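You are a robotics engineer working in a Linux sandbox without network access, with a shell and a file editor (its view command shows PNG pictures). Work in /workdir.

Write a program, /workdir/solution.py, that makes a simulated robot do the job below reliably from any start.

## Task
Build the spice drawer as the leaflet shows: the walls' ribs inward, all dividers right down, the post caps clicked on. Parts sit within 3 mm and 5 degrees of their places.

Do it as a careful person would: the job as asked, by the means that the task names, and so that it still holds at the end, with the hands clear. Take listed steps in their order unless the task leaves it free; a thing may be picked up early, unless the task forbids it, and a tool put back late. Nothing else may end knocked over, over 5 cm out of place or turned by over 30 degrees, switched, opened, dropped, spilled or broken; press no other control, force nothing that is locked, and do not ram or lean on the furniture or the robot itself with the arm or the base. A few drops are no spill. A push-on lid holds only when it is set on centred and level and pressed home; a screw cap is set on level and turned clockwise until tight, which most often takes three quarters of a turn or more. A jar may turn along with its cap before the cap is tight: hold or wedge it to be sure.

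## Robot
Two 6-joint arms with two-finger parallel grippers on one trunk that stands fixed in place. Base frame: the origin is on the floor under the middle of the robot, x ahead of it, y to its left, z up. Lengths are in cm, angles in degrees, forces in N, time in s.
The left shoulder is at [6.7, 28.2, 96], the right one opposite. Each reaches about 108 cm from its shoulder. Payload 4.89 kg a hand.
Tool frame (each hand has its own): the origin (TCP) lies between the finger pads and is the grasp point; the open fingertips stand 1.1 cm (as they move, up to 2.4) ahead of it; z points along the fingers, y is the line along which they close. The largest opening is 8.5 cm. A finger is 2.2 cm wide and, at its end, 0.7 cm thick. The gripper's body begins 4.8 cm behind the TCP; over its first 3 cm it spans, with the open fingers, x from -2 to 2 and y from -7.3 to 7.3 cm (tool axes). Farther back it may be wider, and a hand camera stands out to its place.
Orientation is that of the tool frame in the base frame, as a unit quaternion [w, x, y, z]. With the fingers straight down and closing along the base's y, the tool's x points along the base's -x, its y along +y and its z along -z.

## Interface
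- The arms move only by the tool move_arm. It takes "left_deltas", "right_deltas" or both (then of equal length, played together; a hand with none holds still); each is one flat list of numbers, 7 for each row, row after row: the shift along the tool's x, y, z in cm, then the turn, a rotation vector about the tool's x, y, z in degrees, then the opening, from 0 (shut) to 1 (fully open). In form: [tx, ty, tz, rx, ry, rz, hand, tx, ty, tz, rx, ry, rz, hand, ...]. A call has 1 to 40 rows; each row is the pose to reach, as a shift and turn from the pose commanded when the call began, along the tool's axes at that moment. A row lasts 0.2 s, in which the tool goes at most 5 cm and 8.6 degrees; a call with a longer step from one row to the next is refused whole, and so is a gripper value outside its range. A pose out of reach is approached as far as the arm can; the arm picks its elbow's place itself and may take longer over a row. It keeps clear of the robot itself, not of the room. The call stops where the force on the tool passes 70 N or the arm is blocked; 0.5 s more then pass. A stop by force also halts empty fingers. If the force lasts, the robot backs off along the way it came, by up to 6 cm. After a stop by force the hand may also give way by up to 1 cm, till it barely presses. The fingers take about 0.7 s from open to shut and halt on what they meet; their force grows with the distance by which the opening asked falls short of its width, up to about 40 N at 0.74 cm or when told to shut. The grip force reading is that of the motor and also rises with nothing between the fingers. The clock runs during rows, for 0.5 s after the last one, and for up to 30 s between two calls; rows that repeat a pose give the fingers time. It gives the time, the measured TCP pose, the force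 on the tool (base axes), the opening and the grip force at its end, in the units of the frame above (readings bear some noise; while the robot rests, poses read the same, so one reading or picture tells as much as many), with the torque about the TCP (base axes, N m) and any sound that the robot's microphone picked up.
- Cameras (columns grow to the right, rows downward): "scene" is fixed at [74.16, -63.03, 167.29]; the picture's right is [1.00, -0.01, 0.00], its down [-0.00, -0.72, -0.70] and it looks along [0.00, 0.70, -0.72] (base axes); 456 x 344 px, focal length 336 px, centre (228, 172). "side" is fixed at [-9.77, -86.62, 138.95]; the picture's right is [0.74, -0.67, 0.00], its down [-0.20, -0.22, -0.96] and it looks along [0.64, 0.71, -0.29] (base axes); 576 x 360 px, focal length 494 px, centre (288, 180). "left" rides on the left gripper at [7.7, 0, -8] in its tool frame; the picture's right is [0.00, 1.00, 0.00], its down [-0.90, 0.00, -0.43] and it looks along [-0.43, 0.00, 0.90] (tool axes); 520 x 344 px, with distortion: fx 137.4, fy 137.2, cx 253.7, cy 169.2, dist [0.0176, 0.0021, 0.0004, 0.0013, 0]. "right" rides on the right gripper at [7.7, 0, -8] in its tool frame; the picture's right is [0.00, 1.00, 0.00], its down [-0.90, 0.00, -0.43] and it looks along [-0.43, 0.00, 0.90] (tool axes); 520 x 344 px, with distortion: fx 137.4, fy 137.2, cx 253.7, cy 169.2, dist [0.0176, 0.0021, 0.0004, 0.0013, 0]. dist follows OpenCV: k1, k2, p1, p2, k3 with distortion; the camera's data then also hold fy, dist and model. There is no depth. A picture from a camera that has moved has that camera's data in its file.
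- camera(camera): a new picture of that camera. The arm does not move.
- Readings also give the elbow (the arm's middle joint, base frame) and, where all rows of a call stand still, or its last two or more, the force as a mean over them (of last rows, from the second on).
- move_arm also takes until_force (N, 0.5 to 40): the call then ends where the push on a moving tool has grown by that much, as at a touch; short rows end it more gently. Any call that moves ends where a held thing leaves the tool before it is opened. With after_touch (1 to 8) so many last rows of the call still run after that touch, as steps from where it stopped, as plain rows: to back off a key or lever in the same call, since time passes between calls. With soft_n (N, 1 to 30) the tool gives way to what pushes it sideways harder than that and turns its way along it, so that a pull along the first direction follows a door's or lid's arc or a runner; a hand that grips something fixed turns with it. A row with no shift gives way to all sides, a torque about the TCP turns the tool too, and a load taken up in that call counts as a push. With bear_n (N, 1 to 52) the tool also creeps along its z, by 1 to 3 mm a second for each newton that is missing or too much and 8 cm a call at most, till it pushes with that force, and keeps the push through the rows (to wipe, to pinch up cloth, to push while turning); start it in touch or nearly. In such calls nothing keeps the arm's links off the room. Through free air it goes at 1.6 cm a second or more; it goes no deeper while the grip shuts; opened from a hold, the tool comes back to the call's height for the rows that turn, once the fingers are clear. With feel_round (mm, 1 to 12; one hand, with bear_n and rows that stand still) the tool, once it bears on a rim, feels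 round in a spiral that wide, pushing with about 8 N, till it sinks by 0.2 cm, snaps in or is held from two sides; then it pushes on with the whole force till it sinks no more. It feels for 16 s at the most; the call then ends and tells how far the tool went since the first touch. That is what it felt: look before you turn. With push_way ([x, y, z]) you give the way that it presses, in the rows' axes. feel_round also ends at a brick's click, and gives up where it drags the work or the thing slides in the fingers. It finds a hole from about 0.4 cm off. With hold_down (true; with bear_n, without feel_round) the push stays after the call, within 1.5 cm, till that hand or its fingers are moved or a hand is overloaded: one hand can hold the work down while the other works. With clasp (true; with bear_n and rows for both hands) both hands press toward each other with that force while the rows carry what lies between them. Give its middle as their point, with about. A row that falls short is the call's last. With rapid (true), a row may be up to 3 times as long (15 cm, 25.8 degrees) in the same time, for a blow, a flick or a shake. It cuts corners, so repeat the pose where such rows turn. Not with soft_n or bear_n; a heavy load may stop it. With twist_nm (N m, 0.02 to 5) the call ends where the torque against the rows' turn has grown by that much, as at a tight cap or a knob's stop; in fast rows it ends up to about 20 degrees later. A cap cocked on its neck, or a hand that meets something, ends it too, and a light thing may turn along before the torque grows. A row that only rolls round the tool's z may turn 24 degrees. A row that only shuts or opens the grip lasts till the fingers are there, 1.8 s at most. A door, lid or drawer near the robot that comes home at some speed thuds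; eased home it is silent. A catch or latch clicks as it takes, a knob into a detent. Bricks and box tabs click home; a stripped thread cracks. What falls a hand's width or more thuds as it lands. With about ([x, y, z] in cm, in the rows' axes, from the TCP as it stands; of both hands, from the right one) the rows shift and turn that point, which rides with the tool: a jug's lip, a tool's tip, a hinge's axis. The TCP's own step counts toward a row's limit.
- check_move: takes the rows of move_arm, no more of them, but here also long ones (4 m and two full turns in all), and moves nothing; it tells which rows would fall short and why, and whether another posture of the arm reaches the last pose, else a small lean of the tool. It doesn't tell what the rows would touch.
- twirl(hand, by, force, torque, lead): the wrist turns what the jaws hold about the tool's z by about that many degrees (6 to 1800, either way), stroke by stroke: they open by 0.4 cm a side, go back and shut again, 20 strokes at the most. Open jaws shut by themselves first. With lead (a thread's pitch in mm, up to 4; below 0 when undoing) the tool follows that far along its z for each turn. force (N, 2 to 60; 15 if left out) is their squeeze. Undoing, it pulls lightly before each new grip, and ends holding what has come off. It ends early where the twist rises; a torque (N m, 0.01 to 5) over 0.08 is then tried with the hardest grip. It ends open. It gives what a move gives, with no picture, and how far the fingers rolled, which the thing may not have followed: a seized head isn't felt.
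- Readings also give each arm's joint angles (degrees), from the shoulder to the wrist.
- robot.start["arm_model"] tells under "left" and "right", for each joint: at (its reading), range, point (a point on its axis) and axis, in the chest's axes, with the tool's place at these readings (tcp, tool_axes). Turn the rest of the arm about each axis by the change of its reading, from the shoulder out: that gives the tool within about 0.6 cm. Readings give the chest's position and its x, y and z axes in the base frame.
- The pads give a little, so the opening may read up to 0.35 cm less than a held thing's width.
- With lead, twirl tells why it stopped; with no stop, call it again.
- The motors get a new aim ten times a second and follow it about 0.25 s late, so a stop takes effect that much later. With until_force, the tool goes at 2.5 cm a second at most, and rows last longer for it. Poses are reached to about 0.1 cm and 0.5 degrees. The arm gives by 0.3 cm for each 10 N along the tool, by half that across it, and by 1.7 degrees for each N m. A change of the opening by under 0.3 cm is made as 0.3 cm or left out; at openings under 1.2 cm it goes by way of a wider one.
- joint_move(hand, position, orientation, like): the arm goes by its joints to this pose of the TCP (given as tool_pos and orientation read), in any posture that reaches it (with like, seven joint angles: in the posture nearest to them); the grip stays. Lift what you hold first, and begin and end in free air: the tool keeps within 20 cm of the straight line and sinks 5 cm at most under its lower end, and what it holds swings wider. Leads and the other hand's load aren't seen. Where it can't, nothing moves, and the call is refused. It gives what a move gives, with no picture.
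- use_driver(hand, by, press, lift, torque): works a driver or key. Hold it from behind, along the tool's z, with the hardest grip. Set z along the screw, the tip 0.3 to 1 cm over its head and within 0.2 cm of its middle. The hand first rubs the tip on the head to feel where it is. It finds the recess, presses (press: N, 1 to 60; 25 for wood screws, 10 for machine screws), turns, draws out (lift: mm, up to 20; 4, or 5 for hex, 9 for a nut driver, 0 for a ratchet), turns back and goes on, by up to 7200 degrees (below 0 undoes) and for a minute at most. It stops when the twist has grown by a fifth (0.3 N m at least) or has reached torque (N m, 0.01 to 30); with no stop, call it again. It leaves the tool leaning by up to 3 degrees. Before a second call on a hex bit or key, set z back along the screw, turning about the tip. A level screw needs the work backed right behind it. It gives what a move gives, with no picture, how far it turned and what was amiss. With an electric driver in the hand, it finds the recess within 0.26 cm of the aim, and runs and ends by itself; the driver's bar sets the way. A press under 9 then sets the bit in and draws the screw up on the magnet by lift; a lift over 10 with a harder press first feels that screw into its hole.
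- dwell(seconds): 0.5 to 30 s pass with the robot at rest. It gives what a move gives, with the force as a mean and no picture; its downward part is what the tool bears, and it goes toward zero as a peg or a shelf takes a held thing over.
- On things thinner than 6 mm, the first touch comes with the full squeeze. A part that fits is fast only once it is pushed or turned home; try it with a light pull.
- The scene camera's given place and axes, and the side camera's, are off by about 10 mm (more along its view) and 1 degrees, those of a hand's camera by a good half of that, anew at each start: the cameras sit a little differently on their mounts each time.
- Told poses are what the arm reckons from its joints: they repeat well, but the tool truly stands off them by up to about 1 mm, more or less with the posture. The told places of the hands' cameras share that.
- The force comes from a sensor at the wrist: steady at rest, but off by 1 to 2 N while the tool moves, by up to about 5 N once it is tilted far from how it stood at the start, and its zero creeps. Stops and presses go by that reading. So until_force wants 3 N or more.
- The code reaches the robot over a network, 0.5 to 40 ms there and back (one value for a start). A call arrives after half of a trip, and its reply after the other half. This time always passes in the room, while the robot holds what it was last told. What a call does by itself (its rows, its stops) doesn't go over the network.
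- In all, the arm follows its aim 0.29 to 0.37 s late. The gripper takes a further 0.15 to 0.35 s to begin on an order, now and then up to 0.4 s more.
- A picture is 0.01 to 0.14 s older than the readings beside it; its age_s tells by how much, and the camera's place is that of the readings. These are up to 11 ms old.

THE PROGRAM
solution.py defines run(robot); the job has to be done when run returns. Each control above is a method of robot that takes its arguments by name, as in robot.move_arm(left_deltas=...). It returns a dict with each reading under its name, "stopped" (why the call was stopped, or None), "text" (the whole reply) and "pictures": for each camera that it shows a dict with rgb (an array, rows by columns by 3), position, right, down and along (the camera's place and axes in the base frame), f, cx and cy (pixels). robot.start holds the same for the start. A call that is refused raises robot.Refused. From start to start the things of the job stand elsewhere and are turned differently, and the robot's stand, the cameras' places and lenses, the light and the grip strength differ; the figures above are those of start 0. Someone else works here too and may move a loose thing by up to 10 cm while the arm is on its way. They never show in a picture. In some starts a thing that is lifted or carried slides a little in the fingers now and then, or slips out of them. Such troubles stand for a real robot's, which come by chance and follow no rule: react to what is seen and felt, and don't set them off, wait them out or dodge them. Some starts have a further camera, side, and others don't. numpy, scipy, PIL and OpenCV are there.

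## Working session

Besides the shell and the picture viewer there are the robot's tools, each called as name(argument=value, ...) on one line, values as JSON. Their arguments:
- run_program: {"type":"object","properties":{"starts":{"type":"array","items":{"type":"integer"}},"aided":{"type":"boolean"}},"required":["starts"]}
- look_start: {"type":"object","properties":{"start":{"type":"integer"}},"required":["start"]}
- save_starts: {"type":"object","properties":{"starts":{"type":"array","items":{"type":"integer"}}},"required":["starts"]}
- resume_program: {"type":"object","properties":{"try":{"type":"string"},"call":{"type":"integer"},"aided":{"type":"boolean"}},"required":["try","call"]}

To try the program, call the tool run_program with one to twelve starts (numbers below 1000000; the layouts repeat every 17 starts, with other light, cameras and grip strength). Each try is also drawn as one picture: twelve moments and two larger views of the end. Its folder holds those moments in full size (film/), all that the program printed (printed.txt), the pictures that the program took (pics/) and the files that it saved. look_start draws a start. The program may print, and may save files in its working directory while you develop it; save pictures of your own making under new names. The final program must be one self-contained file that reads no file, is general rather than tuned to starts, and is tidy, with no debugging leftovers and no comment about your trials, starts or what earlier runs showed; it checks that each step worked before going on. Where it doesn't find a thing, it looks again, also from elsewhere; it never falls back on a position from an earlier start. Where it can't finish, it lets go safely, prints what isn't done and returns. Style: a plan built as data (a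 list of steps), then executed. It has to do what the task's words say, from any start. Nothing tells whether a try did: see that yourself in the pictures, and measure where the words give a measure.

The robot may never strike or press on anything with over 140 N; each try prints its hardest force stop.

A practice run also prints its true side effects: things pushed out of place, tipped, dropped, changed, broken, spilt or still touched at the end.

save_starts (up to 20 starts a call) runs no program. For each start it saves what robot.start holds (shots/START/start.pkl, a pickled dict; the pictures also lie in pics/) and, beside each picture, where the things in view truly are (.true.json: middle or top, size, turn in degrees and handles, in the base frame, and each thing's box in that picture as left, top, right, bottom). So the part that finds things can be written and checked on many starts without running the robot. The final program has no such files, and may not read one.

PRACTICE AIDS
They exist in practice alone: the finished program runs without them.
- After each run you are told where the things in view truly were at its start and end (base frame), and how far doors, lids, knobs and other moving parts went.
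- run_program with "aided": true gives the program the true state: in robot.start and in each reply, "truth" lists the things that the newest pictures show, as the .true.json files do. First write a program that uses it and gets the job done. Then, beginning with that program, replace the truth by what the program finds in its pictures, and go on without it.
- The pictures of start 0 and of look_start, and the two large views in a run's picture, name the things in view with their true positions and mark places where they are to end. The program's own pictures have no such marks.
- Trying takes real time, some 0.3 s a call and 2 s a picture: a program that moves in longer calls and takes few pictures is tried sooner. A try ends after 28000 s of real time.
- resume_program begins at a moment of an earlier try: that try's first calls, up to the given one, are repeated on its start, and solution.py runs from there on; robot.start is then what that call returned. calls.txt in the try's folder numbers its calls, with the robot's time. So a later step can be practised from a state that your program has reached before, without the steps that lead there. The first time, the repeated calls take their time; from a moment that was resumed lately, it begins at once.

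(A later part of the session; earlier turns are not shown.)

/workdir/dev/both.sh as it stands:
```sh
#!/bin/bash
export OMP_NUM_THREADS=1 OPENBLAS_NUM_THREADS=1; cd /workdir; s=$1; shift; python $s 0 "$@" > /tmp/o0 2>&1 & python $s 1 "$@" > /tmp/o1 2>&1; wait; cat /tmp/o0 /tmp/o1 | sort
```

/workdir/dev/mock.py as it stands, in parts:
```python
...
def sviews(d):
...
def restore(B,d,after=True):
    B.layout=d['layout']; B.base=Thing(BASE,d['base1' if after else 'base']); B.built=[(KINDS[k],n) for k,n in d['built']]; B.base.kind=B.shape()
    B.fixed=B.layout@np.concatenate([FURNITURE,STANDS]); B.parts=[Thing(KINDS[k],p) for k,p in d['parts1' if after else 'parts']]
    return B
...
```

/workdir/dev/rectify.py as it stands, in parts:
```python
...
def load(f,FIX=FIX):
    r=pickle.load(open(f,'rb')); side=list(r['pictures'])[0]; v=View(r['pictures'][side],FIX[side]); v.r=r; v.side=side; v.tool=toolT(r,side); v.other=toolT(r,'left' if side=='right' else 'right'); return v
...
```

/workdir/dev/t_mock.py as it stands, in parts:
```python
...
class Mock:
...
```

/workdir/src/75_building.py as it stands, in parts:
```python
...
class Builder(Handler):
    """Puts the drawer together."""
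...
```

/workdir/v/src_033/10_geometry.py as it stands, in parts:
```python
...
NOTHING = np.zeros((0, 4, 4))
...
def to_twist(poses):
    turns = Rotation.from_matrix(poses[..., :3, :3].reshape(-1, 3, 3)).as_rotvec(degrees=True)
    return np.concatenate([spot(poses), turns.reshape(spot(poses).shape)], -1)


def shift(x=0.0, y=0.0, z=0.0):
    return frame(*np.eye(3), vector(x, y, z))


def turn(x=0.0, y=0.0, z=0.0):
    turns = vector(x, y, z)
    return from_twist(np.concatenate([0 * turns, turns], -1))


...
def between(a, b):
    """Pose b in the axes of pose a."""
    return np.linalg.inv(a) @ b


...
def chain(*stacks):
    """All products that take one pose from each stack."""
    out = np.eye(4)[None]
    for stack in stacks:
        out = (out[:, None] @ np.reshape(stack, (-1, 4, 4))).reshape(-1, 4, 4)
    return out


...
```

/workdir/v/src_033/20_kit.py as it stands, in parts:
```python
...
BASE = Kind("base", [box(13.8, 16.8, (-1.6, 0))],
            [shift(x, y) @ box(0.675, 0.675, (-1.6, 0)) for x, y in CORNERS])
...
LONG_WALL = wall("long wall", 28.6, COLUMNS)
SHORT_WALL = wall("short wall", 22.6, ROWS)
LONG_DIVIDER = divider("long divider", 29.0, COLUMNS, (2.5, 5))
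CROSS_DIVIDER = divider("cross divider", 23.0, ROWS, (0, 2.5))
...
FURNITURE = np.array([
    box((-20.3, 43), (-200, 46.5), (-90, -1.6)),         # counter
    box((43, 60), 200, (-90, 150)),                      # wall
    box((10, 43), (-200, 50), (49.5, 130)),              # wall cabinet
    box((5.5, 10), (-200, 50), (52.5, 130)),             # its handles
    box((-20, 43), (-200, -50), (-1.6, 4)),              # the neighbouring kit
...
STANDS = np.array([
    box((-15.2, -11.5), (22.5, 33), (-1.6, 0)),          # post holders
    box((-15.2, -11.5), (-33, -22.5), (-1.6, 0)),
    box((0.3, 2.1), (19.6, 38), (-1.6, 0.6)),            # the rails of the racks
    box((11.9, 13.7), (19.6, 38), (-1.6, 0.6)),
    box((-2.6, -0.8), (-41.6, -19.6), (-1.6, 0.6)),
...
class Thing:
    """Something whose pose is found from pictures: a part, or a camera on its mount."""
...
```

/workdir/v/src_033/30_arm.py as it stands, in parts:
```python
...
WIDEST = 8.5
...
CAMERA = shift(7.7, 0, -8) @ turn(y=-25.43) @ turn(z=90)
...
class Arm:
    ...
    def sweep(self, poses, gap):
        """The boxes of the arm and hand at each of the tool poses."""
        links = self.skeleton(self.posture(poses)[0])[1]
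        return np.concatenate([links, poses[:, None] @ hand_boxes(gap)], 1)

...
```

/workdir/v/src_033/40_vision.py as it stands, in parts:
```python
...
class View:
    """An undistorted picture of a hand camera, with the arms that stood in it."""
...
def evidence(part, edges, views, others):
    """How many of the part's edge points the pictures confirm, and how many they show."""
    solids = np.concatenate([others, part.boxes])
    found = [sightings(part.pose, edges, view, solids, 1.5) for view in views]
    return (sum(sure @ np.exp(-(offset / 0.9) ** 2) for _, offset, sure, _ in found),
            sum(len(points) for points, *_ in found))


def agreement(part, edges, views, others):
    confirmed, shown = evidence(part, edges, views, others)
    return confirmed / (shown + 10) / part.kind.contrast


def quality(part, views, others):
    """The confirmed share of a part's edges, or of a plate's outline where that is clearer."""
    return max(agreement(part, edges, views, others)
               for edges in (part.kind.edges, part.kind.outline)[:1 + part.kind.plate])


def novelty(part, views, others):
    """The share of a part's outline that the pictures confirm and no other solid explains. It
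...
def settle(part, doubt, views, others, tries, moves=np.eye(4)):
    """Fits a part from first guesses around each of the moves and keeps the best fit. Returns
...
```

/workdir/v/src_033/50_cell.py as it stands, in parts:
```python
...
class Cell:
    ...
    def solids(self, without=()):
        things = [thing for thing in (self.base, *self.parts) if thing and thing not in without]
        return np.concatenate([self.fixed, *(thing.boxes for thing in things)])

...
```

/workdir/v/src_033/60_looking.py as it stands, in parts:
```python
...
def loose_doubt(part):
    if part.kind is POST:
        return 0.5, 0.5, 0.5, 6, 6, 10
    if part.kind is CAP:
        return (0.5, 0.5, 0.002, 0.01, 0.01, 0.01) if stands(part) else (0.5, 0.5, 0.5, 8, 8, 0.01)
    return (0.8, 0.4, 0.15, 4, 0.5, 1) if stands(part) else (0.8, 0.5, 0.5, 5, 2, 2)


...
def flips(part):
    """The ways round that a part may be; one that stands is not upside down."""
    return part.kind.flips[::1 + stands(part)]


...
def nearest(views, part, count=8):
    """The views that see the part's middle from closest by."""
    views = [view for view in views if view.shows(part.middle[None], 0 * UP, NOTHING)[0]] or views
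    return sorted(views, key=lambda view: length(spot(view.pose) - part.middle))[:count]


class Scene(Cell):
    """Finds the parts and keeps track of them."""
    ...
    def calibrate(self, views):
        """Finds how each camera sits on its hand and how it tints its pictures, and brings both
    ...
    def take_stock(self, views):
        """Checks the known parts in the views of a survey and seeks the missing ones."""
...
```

View /workdir/runs/044_start186/film.png

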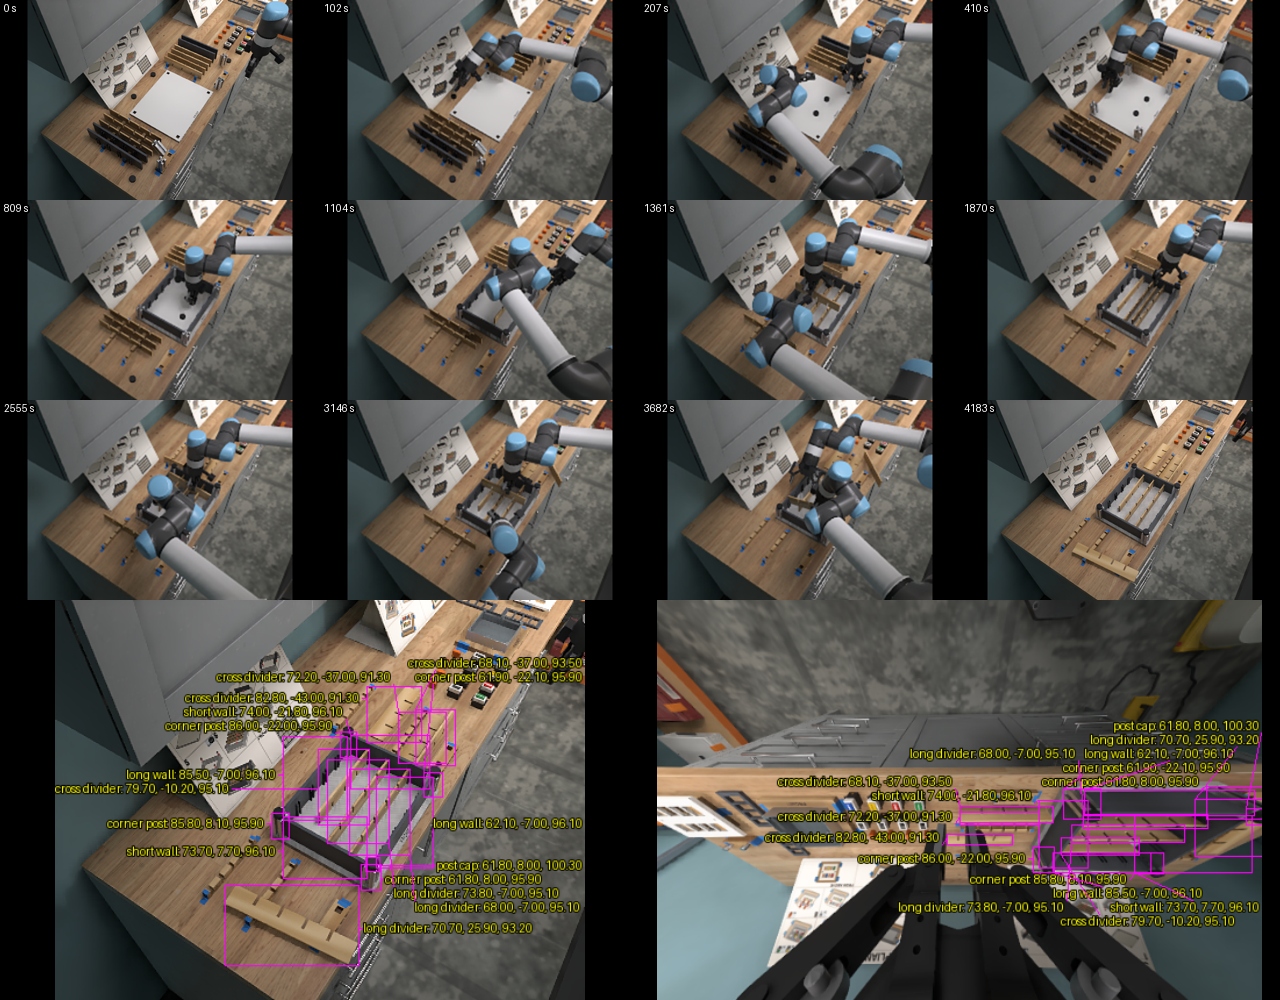

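View /workdir/runs/044_start188/film.png

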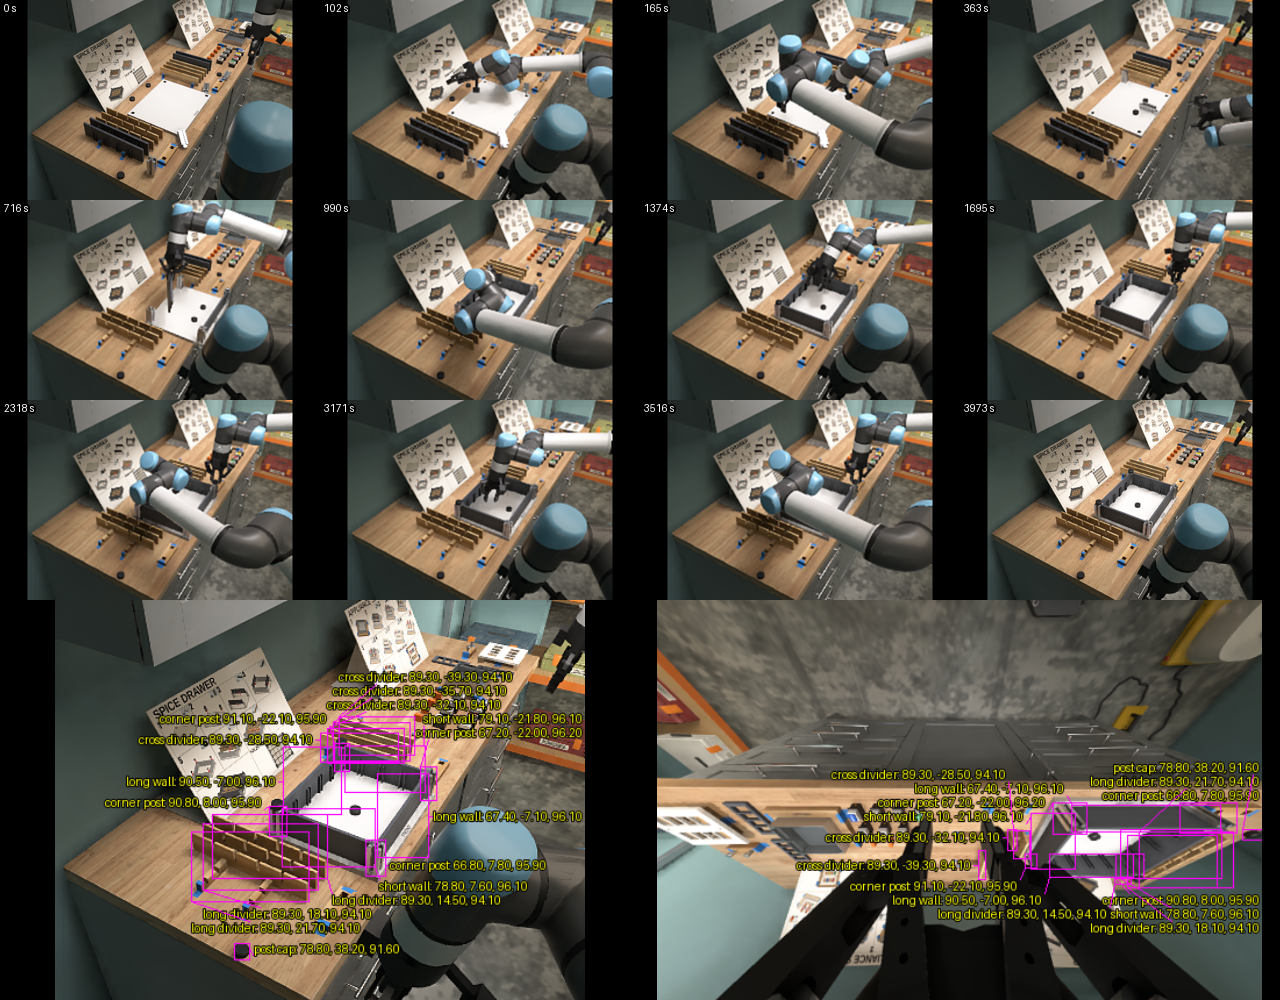

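```bash
cd /workdir; cat dev/rebuild.py; ls runs/044_start186/pics | head -60 | tr '\n' ' '; ls runs/044_start186/pics | wc -l; ls runs/044_start188/pics | wc -l; cat runs/044_start186/pics/$(ls runs/044_start186/pics | grep json | sed -n 6p)
```

```text
# rebuild.py RUN firstPic lastPic layoutX layoutY baseX out 'missing homes' : survey dump from a plain run's pictures
exec(open('/workdir/dev/mock.py').read())
import json
from PIL import Image
np.set_printoptions(precision=2,suppress=True,linewidth=200)
run,a,b,lx,ly,bx,out,miss=sys.argv[1:9]; miss=eval(miss)
B=Builder(Mock(0)); arms={x.name:x for x in B.arms}
def views(a,b):
    V=[]
    for f in sorted(glob.glob(f'/workdir/runs/{run}/pics/*_[lr]*t.png'),key=lambda f:int(f.split('/')[-1].split('_')[0])):
        n,c=f.split('/')[-1][:-4].split('_')
        if a<=int(n)<=b:
            p=json.load(open(f[:-3]+'json')); p['rgb']=np.array(Image.open(f).convert('RGB')); arm=arms[c]
            v=View(p,arm,NOTHING); v.arms=arm.sweep((v.told@np.linalg.inv(CAMERA))[None],WIDEST)[0]; V.append(v)
    return V
B.base=Thing(BASE,shift(float(lx),float(ly),92.6)); B.calibrate(views(6,55)[:20]); B.layout=B.base.pose
B.fixed=B.layout@np.concatenate([FURNITURE,STANDS]); B.parts=[]
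B.built=[(k,n) for k,h in HOMES.items() for n in range(len(h)) if (k.name,n) not in miss]; B.base.kind=B.shape(); B.base.pose=shift(x=float(bx)-float(lx))@B.layout
V=views(int(a),int(b)); B.find_frame(nearest(V,B.base)); B.take_stock(V)
print(spot(B.layout),spot(B.base.pose))
for p in B.parts: print(p.kind.name,p.middle,to_twist(between(B.layout,p.pose)),'up',p.pose[:3,2],quality(p,nearest(V,p),B.solids([p])))
vd=[dict(told=v.told, mount=v.mount.pose, arms=v.arms, lens=v.lens, image=v.image.clip(0,255).round().astype(np.uint8), filled=v.filled, faint=v.faint, gains=v.gains) for v in V]
P=[(p.kind.name,p.pose) for p in B.parts]
pickle.dump(dict(views=vd,layout=B.layout,base=B.base.pose,base1=B.base.pose,built=[(k.name,n) for k,n in B.built],parts=[],parts1=P,truth=[]),open(f'/workdir/runs/{run}/{out}.pkl','wb'))
000_left.json 000_left.png 000_right.json 000_right.png 000_scene.json 000_scene.png 000_side.json 000_side.png 002_left.json 002_left.png 005_right.json 005_right.png 007_left.json 007_left.png 010_left.json 010_left.png 012_left.json 012_left.png 014_left.json 014_left.png 017_left.json 017_left.png 019_left.json 019_left.png 021_left.json 021_left.png 024_left.json 024_left.png 026_left.json 026_left.png 029_left.json 029_left.png 033_right.json 033_right.png 035_right.json 035_right.png 038_right.json 038_right.png 040_right.json 040_right.png 042_right.json 042_right.png 045_right.json 045_right.png 047_right.json 047_right.png 050_right.json 050_right.png 052_right.json 052_right.png 055_right.json 055_right.png 060_right.json 060_right.png 062_right.json 062_right.png 066_right.json 066_right.png 074_right.json 074_right.png 1058
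984
{"position": [43.66, -35.95, 120.97], "right": [-0.0038, 1.0, -0.0036], "down": [0.637, 0.0052, 0.7709], "along": [0.7709, 0.0006, -0.637], "f": 137.4, "cx": 253.7, "cy": 169.2, "fy": 137.2, "dist": [0.0176, 0.0021, 0.0004, 0.0013, 0], "model": "radial", "age_s": 0.021}
```

```bash
cd /workdir && export OMP_NUM_THREADS=1 OPENBLAS_NUM_THREADS=1 && cat > dev/first.py <<'E'
exec(open('/workdir/dev/mock.py').read())
import json
from PIL import Image
np.set_printoptions(precision=2,suppress=True,linewidth=200)
def pics(B,run,a,b,gap=WIDEST):
    V=[]; arms={x.name:x for x in B.arms}
    for f in sorted(glob.glob(f'/workdir/runs/{run}/pics/*_[lr]*t.png'),key=lambda f:int(f.split('/')[-1].split('_')[0])):
        n,c=f.split('/')[-1][:-4].split('_')
        if a<=int(n)<=b:
            p=json.load(open(f[:-3]+'json')); p['rgb']=np.array(Image.open(f).convert('RGB')); arm=arms[c]
            v=View(p,arm,NOTHING); v.arms=arm.sweep((v.told@np.linalg.inv(CAMERA))[None],gap)[0]; v.n=int(n); v.cam=c; V.append(v)
    return V
def first(run,lx,ly,stock=True):
    B=Builder(Mock(0)); B.base=Thing(BASE,shift(lx,ly,92.6)); V=pics(B,run,1,58)[2:22]; B.calibrate(V); B.layout=B.base.pose
    B.fixed=B.layout@np.concatenate([FURNITURE,STANDS]); B.parts=[]
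    if stock: B.take_stock(V)
    return B,V
E
cat > /tmp/t_186.py <<'E'
exec(open('/workdir/dev/first.py').read())
_rank=Scene.rank; LOG=[]
def rank(s,part,views,bar):
    r=_rank(s,part,views,bar); LOG.append((len(s.parts),r,part.kind.name,to_twist(between(s.layout,part.pose)).round(1),novelty(part,views,s.solids()),agreement(part,part.kind.edges,views,s.solids()),bar)); return r
Scene.rank=rank
B,V=first('044_start186',77.3,-7)
for p in B.parts: print(p.kind.name,p.middle,to_twist(between(B.layout,p.pose)),round(quality(p,nearest(V,p),B.solids([p])),2))
for n in range(11):
    L=sorted([l for l in LOG if l[0]==n],key=lambda l:-l[1])[:5]; print('pick',n)
    for l in L: print('   ',round(l[1],2),l[2],l[3],round(l[4],2),round(l[5],2),l[6])
E
python /tmp/t_186.py; sed -n 255,369p src/40_vision.py
```

```text
long wall [84.33 28.91 95.08] [ 6.98 35.89 -1.04 -0.01  0.1  -0.05] 0.74
long divider [84.35 14.49 93.98] [ 7.01 21.45 -1.14 -0.42  0.09 -0.06] 0.64
long wall [84.32 25.32 95.07] [ 6.98 32.31 -1.05  0.04  0.05 -0.06] 0.74
long divider [84.35 21.76 93.98] [ 7.01 28.81 -1.13  1.54 -0.02 -0.13] 0.65
cross divider [87.94 17.92 93.98] [10.62 24.74 -1.13 -3.71 -0.21 -0.36] 0.53
cross divider [ 84.36 -32.04  94.1 ] [  7.02 -25.05  -1.02   0.14   0.03  -0.06] 0.57
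cross divider [ 84.37 -28.43  94.06] [  7.03 -21.42  -1.06   0.64   0.04  -0.03] 0.55
cross divider [ 84.45 -35.92  94.08] [  7.1  -29.19  -1.03  -5.94   0.14  -0.16] 0.53
short wall [ 84.35 -46.43  94.98] [  7.   -39.42  -1.14   0.18  -0.52 180.  ] 0.51
short wall [ 84.29 -42.87  95.03] [   6.95  -35.89   -1.09   -0.15   -0.01 -179.98] 0.53
long divider [ 87.41 -39.29  94.15] [ 10.07 -32.34  -0.96  -0.82  -0.14  -0.07] 0.43
cap [71.08 34.34 91.6 ] [-6.26 41.33 -1.62  0.    0.   -0.01] 0.7
cap [95.86  0.02 91.6 ] [18.52  7.   -1.62  0.    0.   -0.01] 0.7
cap [ 96.04 -17.59  91.6 ] [ 18.7  -10.6   -1.62   0.     0.    -0.01] 0.61
cap [ 66.49 -49.32  91.6 ] [-10.85 -42.33  -1.62   0.     0.    -0.01] 0.66
post [63.83 23.99 95.97] [-13.5   30.95  -0.15  -0.35  -0.11  -0.53] 0.67
post [ 62.68 -27.69  95.56] [-14.63 -20.7   -0.56   0.06  -0.39  -6.09] 0.49
post [ 68.28 -43.91  95.6 ] [ -9.04 -36.92  -0.52  -0.22  -0.24  71.77] 0.5
post [68.68 18.13 95.16] [-10.54  24.84  -0.39  22.21  29.27  88.24] 0.68
pick 0
    6.31 long wall [ 7.  35.9 -1.  -0.  -0.  -0.1] 0.6 0.58 0.46
    6.23 long divider [ 7.  21.5 -1.1 -0.3  0.2 -0. ] 0.56 0.6 0.46
    5.73 long wall [ 7.  32.3 -1.1  0.2  0.1 -0.1] 0.58 0.49 0.46
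    5.44 short wall [ 4.  35.9 -1.   0.1 -0.1 -0.1] 0.57 0.58 0.46
    4.54 short wall [ 4.  32.3 -1.   0.1 -0.2 -0.1] 0.48 0.48 0.46
pick 1
    6.23 long divider [ 7.  21.5 -1.1 -0.3  0.2 -0. ] 0.56 0.6 0.46
    6.04 long wall [ 7.  32.3 -1.1  0.2  0.1 -0.1] 0.58 0.55 0.46
    4.67 short wall [ 4.  32.3 -1.   0.1 -0.2 -0.1] 0.48 0.5 0.46
    4.38 cross divider [ 4.  21.4 -1.1 -0.5  0.2 -0.1] 0.5 0.42 0.46
    0 long wall [ 5.4 32.3 -1.   0.2  0.1 -0.1] 0.3 0.34 0.46
pick 2
    6.04 long wall [ 7.  32.3 -1.1  0.2  0.1 -0.1] 0.58 0.55 0.46
    5.53 long divider [ 7.  28.6 -1.1 -0.9  0.1 -0.1] 0.47 0.56 0.46
    4.67 short wall [ 4.  32.3 -1.   0.1 -0.2 -0.1] 0.48 0.5 0.46
    0 long wall [ 5.4 32.3 -1.   0.2  0.1 -0.1] 0.3 0.34 0.46
    0 long wall [ 2.3 32.3 -1.1  0.1 -0.1  0. ] 0.28 0.34 0.46
pick 3
    5.72 long divider [ 7.  28.6 -1.1 -0.9  0.1 -0.1] 0.49 0.57 0.46
    4.51 cross divider [ 4.  28.7 -1.2  0.5 -0.1  0. ] 0.49 0.45 0.46
    0 cross divider [  7.  -21.4  -1.    0.5   0.2  -0.1] 0.45 0.42 0.46
    0 cross divider [  7.  -24.9  -1.    1.5  -0.1  -0.1] 0.46 0.45 0.46
    0 cross divider [  4.8 -21.4  -1.    0.7   0.2  -0. ] 0.25 0.31 0.46
pick 4
    4.74 cross divider [10.6 25.2 -1.1  1.2 -0.2 -0.4] 0.51 0.48 0.46
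    0 cross divider [  7.  -21.4  -1.    0.5   0.2  -0.1] 0.45 0.42 0.46
    0 cross divider [  7.  -24.9  -1.    1.5  -0.1  -0.1] 0.46 0.45 0.46
    0 cross divider [  4.8 -21.4  -1.    0.7   0.2  -0. ] 0.25 0.31 0.46
    0 short wall [   6.9  -35.9   -1.1   -0.2    0.1 -180. ] 0.42 0.37 0.46
pick 5
    4.34 cross divider [  7.  -24.9  -1.    1.5  -0.1  -0.1] 0.46 0.45 0.44
    4.16 cross divider [  7.  -21.4  -1.    0.5   0.2  -0.1] 0.45 0.42 0.44
    4.04 cross divider [  7.  -28.7  -1.   -0.6   0.   -0. ] 0.45 0.4 0.44
    0 cross divider [  7.  -21.4  -1.    0.5   0.2  -0.1] 0.45 0.42 0.46
    0 cross divider [  7.  -24.9  -1.    1.5  -0.1  -0.1] 0.46 0.45 0.46
pick 6
    4.38 cross divider [  7.  -21.4  -1.    0.5   0.2  -0.1] 0.47 0.44 0.44
    4.24 cross divider [  7.  -28.7  -1.   -0.6   0.   -0. ] 0.46 0.42 0.44
    0 cross divider [  4.8 -21.4  -1.    0.7   0.2  -0. ] 0.26 0.33 0.44
    0 short wall [   6.9  -35.9   -1.1   -0.2    0.1 -180. ] 0.42 0.37 0.44
    0 short wall [  7.  -39.4  -1.1   0.2  -0.5 180. ] 0.41 0.5 0.44
pick 7
    4.24 cross divider [  7.  -28.7  -1.   -0.6   0.   -0. ] 0.46 0.42 0.44
    0 short wall [   6.9  -35.9   -1.1   -0.2    0.1 -180. ] 0.42 0.37 0.44
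    0 short wall [  7.  -39.4  -1.1   0.2  -0.5 180. ] 0.41 0.5 0.44
    0 short wall [   4.6  -39.4   -1.2   -0.1    0.9 -179.9] 0.3 0.36 0.44
    0 short wall [  1.2 -39.4  -1.1   0.1  -0.4 180. ] 0.25 0.37 0.44
pick 8
    4.36 short wall [  7.  -39.4  -1.1   0.1  -0.5 180. ] 0.41 0.5 0.4
    4.35 short wall [  7.  -39.4  -1.1   0.2  -0.5 180. ] 0.41 0.5 0.4
    4.31 short wall [   7.   -39.4   -1.2   -0.1    0.5 -180. ] 0.41 0.5 0.4
    3.71 short wall [   6.9  -35.9   -1.1   -0.2   -0.  -180. ] 0.41 0.37 0.4
    3.71 short wall [   6.9  -35.9   -1.1   -0.2    0.1 -180. ] 0.41 0.37 0.4
pick 9
    3.71 short wall [   6.9  -35.9   -1.1   -0.2   -0.  -180. ] 0.41 0.37 0.4
    3.71 short wall [   6.9  -35.9   -1.1   -0.2    0.1 -180. ] 0.41 0.37 0.4
    0 short wall [   2.2  -35.9   -1.     0.1    0.2 -179.8] 0.27 0.24 0.4
    0 short wall [  1.1 -35.9  -1.   -0.4   0.3 179.9] 0.3 0.28 0.4
    0 short wall [  -0.7  -36.    -1.1   -0.2   -1.1 -180. ] 0.17 0.18 0.4
pick 10
    3.55 long divider [ 10.1 -32.3  -1.   -0.7  -0.3  -0.1] 0.36 0.3 0.33
    0 long divider [  4.3 -32.3  -1.   -0.9   0.2  -0. ] 0.24 0.26 0.4
    0 long divider [ 10.1 -32.3  -1.   -0.7  -0.3  -0.1] 0.36 0.3 0.4
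    0 long divider [  7.6 -32.3  -1.   -0.9  -0.3  -0.1] 0.22 0.24 0.4
    0 long divider [  1.6 -32.3  -1.   -0.8  -0.1  -0.1] 0.21 0.22 0.4
        np.einsum("jk,iek->ije", normals, rays) + 1e-9)
    return eyes[:, None, None] + np.where(depth > 5, depth, np.nan)[..., None] * rays[:, None]


def backing(view, segments, stretches):
    """For each stretch in space, which of a view's segments lie on it."""
    toward, along, spans = stretches[:, :3] - spot(view.pose), stretches[:, 3:6], stretches[:, 6]
    planes = unit(np.cross(toward, along))
    agree = (abs(planes @ segments[:, 0].T) < 0.008) & (abs(planes @ segments[:, 1].T) < 0.008)
    cone = np.cos(np.arctan(0.6 * spans / length(toward)))
    return sparse.csr_array(agree & (unit(toward) @ unit(segments.sum(1)).T > cone[:, None]))


class EdgeField:
    """The edges of several pictures, cast back into the space over a patch of the worktop."""

    def __init__(self, views, low, high, pitch=0.25, blur=1.0, known=NOTHING):
        self.views, self.pitch = views, pitch
        self.tensors = [view.edge_tensors(blur, known) for view in views]
        self.xs, self.ys = (np.arange(a, b, pitch) for a, b in zip(low, high))
        self.layers = {}

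    def layer(self, level):
        if level not in self.layers:
            grid = vector(self.xs[:, None], self.ys, WORKTOP + level * self.pitch)
            self.layers[level] = sum(view.sample(tensors, view.project(grid))
                                     for view, tensors in zip(self.views, self.tensors))
        return self.layers[level]

    def response(self, kind, attitude):
        """How well the pictures bear out a part in this attitude at each spot of the patch."""
        part = Thing(kind, attitude)
        points, directions = placed(kind.outline, attitude)
        eyes = part.middle + spot(turn(z=np.arange(6) * 60) @ shift(12, 0, 22))
        shown = np.mean([~screened(eye, points, part.boxes) for eye in eyes], 0) ** 2
        cells = np.round((points - WORKTOP * UP) / self.pitch).astype(int)
        forms = (squares(directions) * (1, 1, 1, 2, 2, 2)).astype(np.float32)
        margin, size = abs(cells[:, :2]).max(), (len(self.xs), len(self.ys))
        total, fields = np.zeros(np.add(size, 2 * margin), np.float32), {}
        for (i, j, level), form, share in zip(cells, forms, shown):
            if share > 0.2:
                key = (level, *form.round(2))
                if key not in fields:
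                    fields[key] = self.layer(level).astype(np.float32) @ form
                total[margin - i:margin - i + size[0], margin - j:margin - j + size[1]] += (
                    np.float32(share) * fields[key])
        return total[margin:-margin, margin:-margin] / shown[shown > 0.2].sum()

    def candidates(self, kind, attitudes, count, spacing=1.0):
        """The likeliest poses of a part, best first."""
        best = np.full((len(self.xs), len(self.ys)), -1e9, np.float32)
        choice = np.zeros(best.shape, int)
        for k, attitude in enumerate(attitudes):
            response = self.response(kind, attitude)
            choice[response > best] = k
            best = np.maximum(best, response)
        window = np.ones((2 * round(spacing / self.pitch) + 1,) * 2)
        i, j = np.nonzero(best >= cv2.dilate(best, window))
        order = np.argsort(-best[i, j])[:count]
        i, j = i[order], j[order]
        return shift(self.xs[i], self.ys[j]) @ attitudes[choice[i, j]]

    def support(self, points, directions):
        """For rows of edge points, how well the pictures bear each row out."""
        forms, total = squares(directions) * (1, 1, 1, 2, 2, 2), 0
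        for view, tensors in zip(self.views, self.tensors):
            total += np.maximum(dot(view.sample(tensors, view.project(points)), forms), 0).mean(-1)
        return total

    def stretches(self, eyes, rays, some):
        """The stretches in space on which some of the segments overlap with later ones, each as
        its middle, direction and span."""
        normals = unit(np.cross(rays[:, 0], rays[:, 1]))
        ends = np.concatenate([piercings(eyes[some], rays[some], eyes, normals),
                               piercings(eyes, rays, eyes[some], normals[some]).swapaxes(0, 1)], 2)
        low, high = (self.xs[0], self.ys[0], WORKTOP - 1), (self.xs[-1], self.ys[-1], WORKTOP + 20)
        pairs = (some[:, None] < np.arange(len(rays))) & (abs(normals[some] @ normals.T) < 0.97)
        i, j = np.nonzero(pairs & ((ends > low) & (ends < high)).all((2, 3)))
        ends, along = ends[i, j], unit(np.cross(normals[some[i]], normals[j]))
        places = dot(ends, along[:, None])
        spans = np.ptp(places, axis=1)
        overlap = abs(places[:, 0] - places[:, 1]) + abs(places[:, 2] - places[:, 3]) - spans
        return np.c_[ends.mean(1), along, spans][(overlap > 4) & (spans < 40)]

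    def lines(self, count):
        """The straight edges in space that most views agree on, best first, each as a pose at
        its middle with x along it."""
        segments = [view.segments() for view in self.views]
        eyes = np.repeat([spot(view.pose) for view in self.views], list(map(len, segments)), 0)
        rays = np.concatenate(segments)
        batches = [self.stretches(eyes, rays, some)
                   for some in np.array_split(np.arange(len(rays)), len(rays) // 25 + 1)]
        votes = sparse.bmat([[backing(view, own, batch) for view, own in zip(self.views, segments)]
                             for batch in batches if len(batch)], "csr")
        stretches, found = np.concatenate(batches), []
        weights = length(rays[:, 0] - rays[:, 1]) ** 0.5
        for _ in range(min(count, len(stretches))):
            k = np.argmax(votes @ weights)
            weights[votes[[k]].indices] = 0
            middle, along = stretches[k, :3], stretches[k, 3:6]
            across = unit(np.cross(UP, along))
            found.append(frame(along, across, np.cross(along, across), middle))
        return np.reshape(found, (-1, 4, 4))

    def plates(self, kind, lines):
        """The likeliest poses of a plate that has one of the lines for a long edge."""
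        def best(poses):
            axes = poses[:, :3, :3].swapaxes(1, 2)
            points = kind.outline[:, :3] @ axes + spot(poses)[:, None]
            return poses[self.support(points, kind.outline[:, 3:] @ axes).argmax()]

        rolls = chain(turn(x=np.arange(0, 360, 3)), shift(y=[-kind.width / 2, kind.width / 2]))
        slides = shift(x=np.arange(-12, 12.1, 0.3))
        poses = np.reshape([best(best(line @ rolls) @ slides) for line in lines], (-1, 4, 4))
        return poses @ kind.flips[1 * (poses[:, 2, 2] < 0)]
```

```bash
cd /workdir && export OMP_NUM_THREADS=1 OPENBLAS_NUM_THREADS=1 && cat > /tmp/t_k.py <<'E'
exec(open('/workdir/dev/first.py').read())
SIB={LONG_WALL:SHORT_WALL,SHORT_WALL:LONG_WALL,LONG_DIVIDER:CROSS_DIVIDER,CROSS_DIVIDER:LONG_DIVIDER}
TRUE=[(LONG_DIVIDER,y,0) for y in (21.5,25.1,28.7)]+[(LONG_WALL,y,0) for y in (32.3,35.9)]+[(CROSS_DIVIDER,-y,0) for y in (21.5,25.1,28.7,32.3)]+[(SHORT_WALL,-y,180) for y in (35.9,39.5)]
jobs=[('044_start186',77.3,-7)]+sorted(glob.glob('/workdir/runs/04[1]_*/s00[45]?.pkl')+glob.glob('/workdir/runs/037_*/s00[45]?.pkl')+glob.glob('/workdir/runs/02[679]_*/s00[45]?.pkl'))
for job in jobs[int(sys.argv[1])::2]:
    if isinstance(job,tuple):
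        B,V=first(*job,stock=False); plates=[Thing(k,B.layout@shift(7,y,-1.05)@turn(z=a)) for k,y,a in TRUE]; name=job[0]
    else:
        d=pickle.load(open(job,'rb')); V=sviews(d); B=restore(Builder(Mock(0)),d); plates=[p for p in B.parts if p.kind.plate]; B.parts=[]; name=job[14:-10]
    rows=[]
    for p in plates:
        out=[]
        for others in (B.solids(),np.concatenate([B.solids(),*(q.boxes for q in plates if q is not p)])):
            near=nearest(V,p); q=Thing(p.kind,p.pose); settle(q,loose_doubt(q),near,others,2)
            r=Thing(SIB[p.kind],q.pose); settle(r,loose_doubt(r),near,others,2,chain(shift(x=[-3,3]),flips(r)))
            e,f=(np.array(evidence(x,x.kind.edges,near,others)) for x in (q,r))
            out+=[(e-f)@(1,-t) for t in (0.15,0.25)]+[(e[0]/e[1])/(f[0]/f[1])]
        rows.append((p.kind.name,out))
    for k in SIB: 
        A=np.array([o for n,o in rows if n==k.name]); print(k.name.replace(' ','_'),name,*A.min(0).round(2),flush=True)
E
time timeout 575 dev/both.sh /tmp/t_k.py > /tmp/k.txt; cat /tmp/o0 /tmp/o1 > /tmp/k.txt; python - <<'E'
import numpy as np
np.set_printoptions(precision=2,suppress=True,linewidth=200)
R=[l.split() for l in open('/tmp/k.txt')]
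for k in sorted({r[0] for r in R}):
    A=np.array([r[2:] for r in R if r[0]==k],float); print(k,len(A),'min',A.min(0),'median',np.median(A,0))
print(*[r for r in R if '186' in r[1]],sep='\n')
E
```

```text
real	2m58.037s
user	4m12.112s
sys	0m0.681s
Traceback (most recent call last):
  File "<stdin>", line 5, in <module>
ValueError: could not convert string to float: 'n,o'
```

```bash
cd /workdir; cmp solution.py v/final_033.py && echo same; ls src dev v | head -120; wc -l src/*; ls runs | tail -20; head -30 /tmp/k.txt
```

```text
same
dev:
both.sh
cam.py
cases.py
first.py
geo.py
kin.py
lib0.py
lib1.py
load.py
mock.py
rebuild.py
rectify.py
surv.py
t_base.py
t_base2.py
t_cal.py
t_cam.py
t_cand.py
t_cap.py
t_cap2.py
t_carry.py
t_col.py
t_dbg.py
t_det.py
t_false.py
t_feat.py
t_hole.py
t_home.py
t_mem.py
t_miss.py
t_mock.py
t_mock0.py
t_mock2.py
t_pic.py
t_pl.py
t_pl2.py
t_plan.py
t_plan2.py
t_plan3.py
t_pool.py
t_post.py
t_show.py
t_stock.py
t_sv.py
t_tmp.py
x_drop.py
x_exp.py
x_log.py
x_res.py
x_survey.py

src:
00_head.py
10_geometry.py
20_kit.py
30_arm.py
40_vision.py
50_cell.py
60_looking.py
65_grasping.py
70_handling.py
75_building.py
80_plan.py

v:
a.png
b.png
c.png
cal.pkl
cand0.pkl
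cand1.pkl
feat0.pkl
feat1.pkl
featall.pkl
final_030.py
final_031.py
final_033.py
left.png
o1.txt
o2.txt
parts1.pkl
parts11.pkl
parts12.pkl
parts13.pkl
parts14.pkl
parts15.pkl
parts16.pkl
parts2.pkl
parts3.pkl
parts4.pkl
parts7.pkl
parts8.pkl
parts9.pkl
pl0.pkl
pl1.pkl
plates1.pkl
plates11.pkl
plates12.pkl
plates13.pkl
plates14.pkl
plates15.pkl
plates16.pkl
plates2.pkl
plates3.pkl
plates4.pkl
plates7.pkl
plates8.pkl
plates9.pkl
pool
resume.txt
right.png
src_012
src_015
src_016
src_022
src_024
src_027
src_030
src_031
    33 src/00_head.py
   148 src/10_geometry.py
   126 src/20_kit.py
   184 src/30_arm.py
   369 src/40_vision.py
   125 src/50_cell.py
   337 src/60_looking.py
    99 src/65_grasping.py
   340 src/70_handling.py
   280 src/75_building.py
    31 src/80_plan.py
  2072 total
041_start179
041_start180
041_start181
041_start182
041_start183
041_start184
042_start176
043_start180
044_start185
044_start186
044_start187
044_start188
044_start189
044_start190
044_start191
044_start192
044_start193
044_start194
044_start195
044_start196
long_wall 044_start186 69.96 53.86 1.03 73.19 59.49 1.03
short_wall 044_start186 8.01 19.01 1.13 7.62 19.12 1.14
long_divider 044_start186 132.39 119.19 1.26 122.47 103.17 1.13
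cross_divider 044_start186 16.82 33.82 1.26 20.39 39.69 1.33
long_wall 026_start138 32.74 23.94 1.02 29.48 20.78 1.0
short_wall 026_start138 15.8 26.9 1.17 15.58 26.68 1.18
long_divider 026_start138 120.63 110.83 1.28 103.03 87.33 1.15
cross_divider 026_start138 7.65 23.85 1.22 8.24 26.94 1.27
long_wall 026_start140 49.07 36.07 1.05 52.28 40.58 1.06
short_wall 026_start140 17.61 25.81 1.15 20.81 28.71 1.17
long_divider 026_start140 119.24 106.64 1.31 97.11 77.41 1.09
cross_divider 026_start140 21.11 35.71 1.28 22.25 38.85 1.33
long_wall 026_start142 55.48 39.78 1.02 56.74 41.84 1.01
short_wall 026_start142 18.6 26.2 1.14 19.51 27.91 1.16
long_divider 026_start142 115.29 103.99 1.28 106.26 89.36 1.14
cross_divider 026_start142 48.12 62.02 1.38 50.85 67.05 1.44
long_wall 027_start144 57.37 44.17 1.06 58.16 45.76 1.06
short_wall 027_start144 20.56 32.86 1.2 20.96 33.76 1.22
long_divider 027_start144 112.09 99.39 1.22 102.47 83.77 1.12
cross_divider 027_start144 9.08 27.58 1.27 9.67 31.87 1.38
long_wall 027_start146 45.49 30.69 1.05 43.51 29.61 1.04
short_wall 027_start146 14.94 23.84 1.14 13.3 22.6 1.15
long_divider 027_start146 78.91 68.61 1.21 67.3 49.9 1.02
cross_divider 027_start146 44.02 58.02 1.38 47.08 63.48 1.45
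long_wall 027_start148 37.25 24.75 1.02 36.2 25.3 1.02
short_wall 027_start148 14.65 27.15 1.19 18.51 31.61 1.22
long_divider 027_start148 126.83 107.53 1.26 91.33 74.73 1.12
cross_divider 027_start148 -1.35 19.95 1.22 12.58 38.68 1.42
long_wall 029_start150 51.13 34.53 1.04 49.79 35.19 1.04
short_wall 029_start150 23.74 36.84 1.21 19.58 32.48 1.21
```

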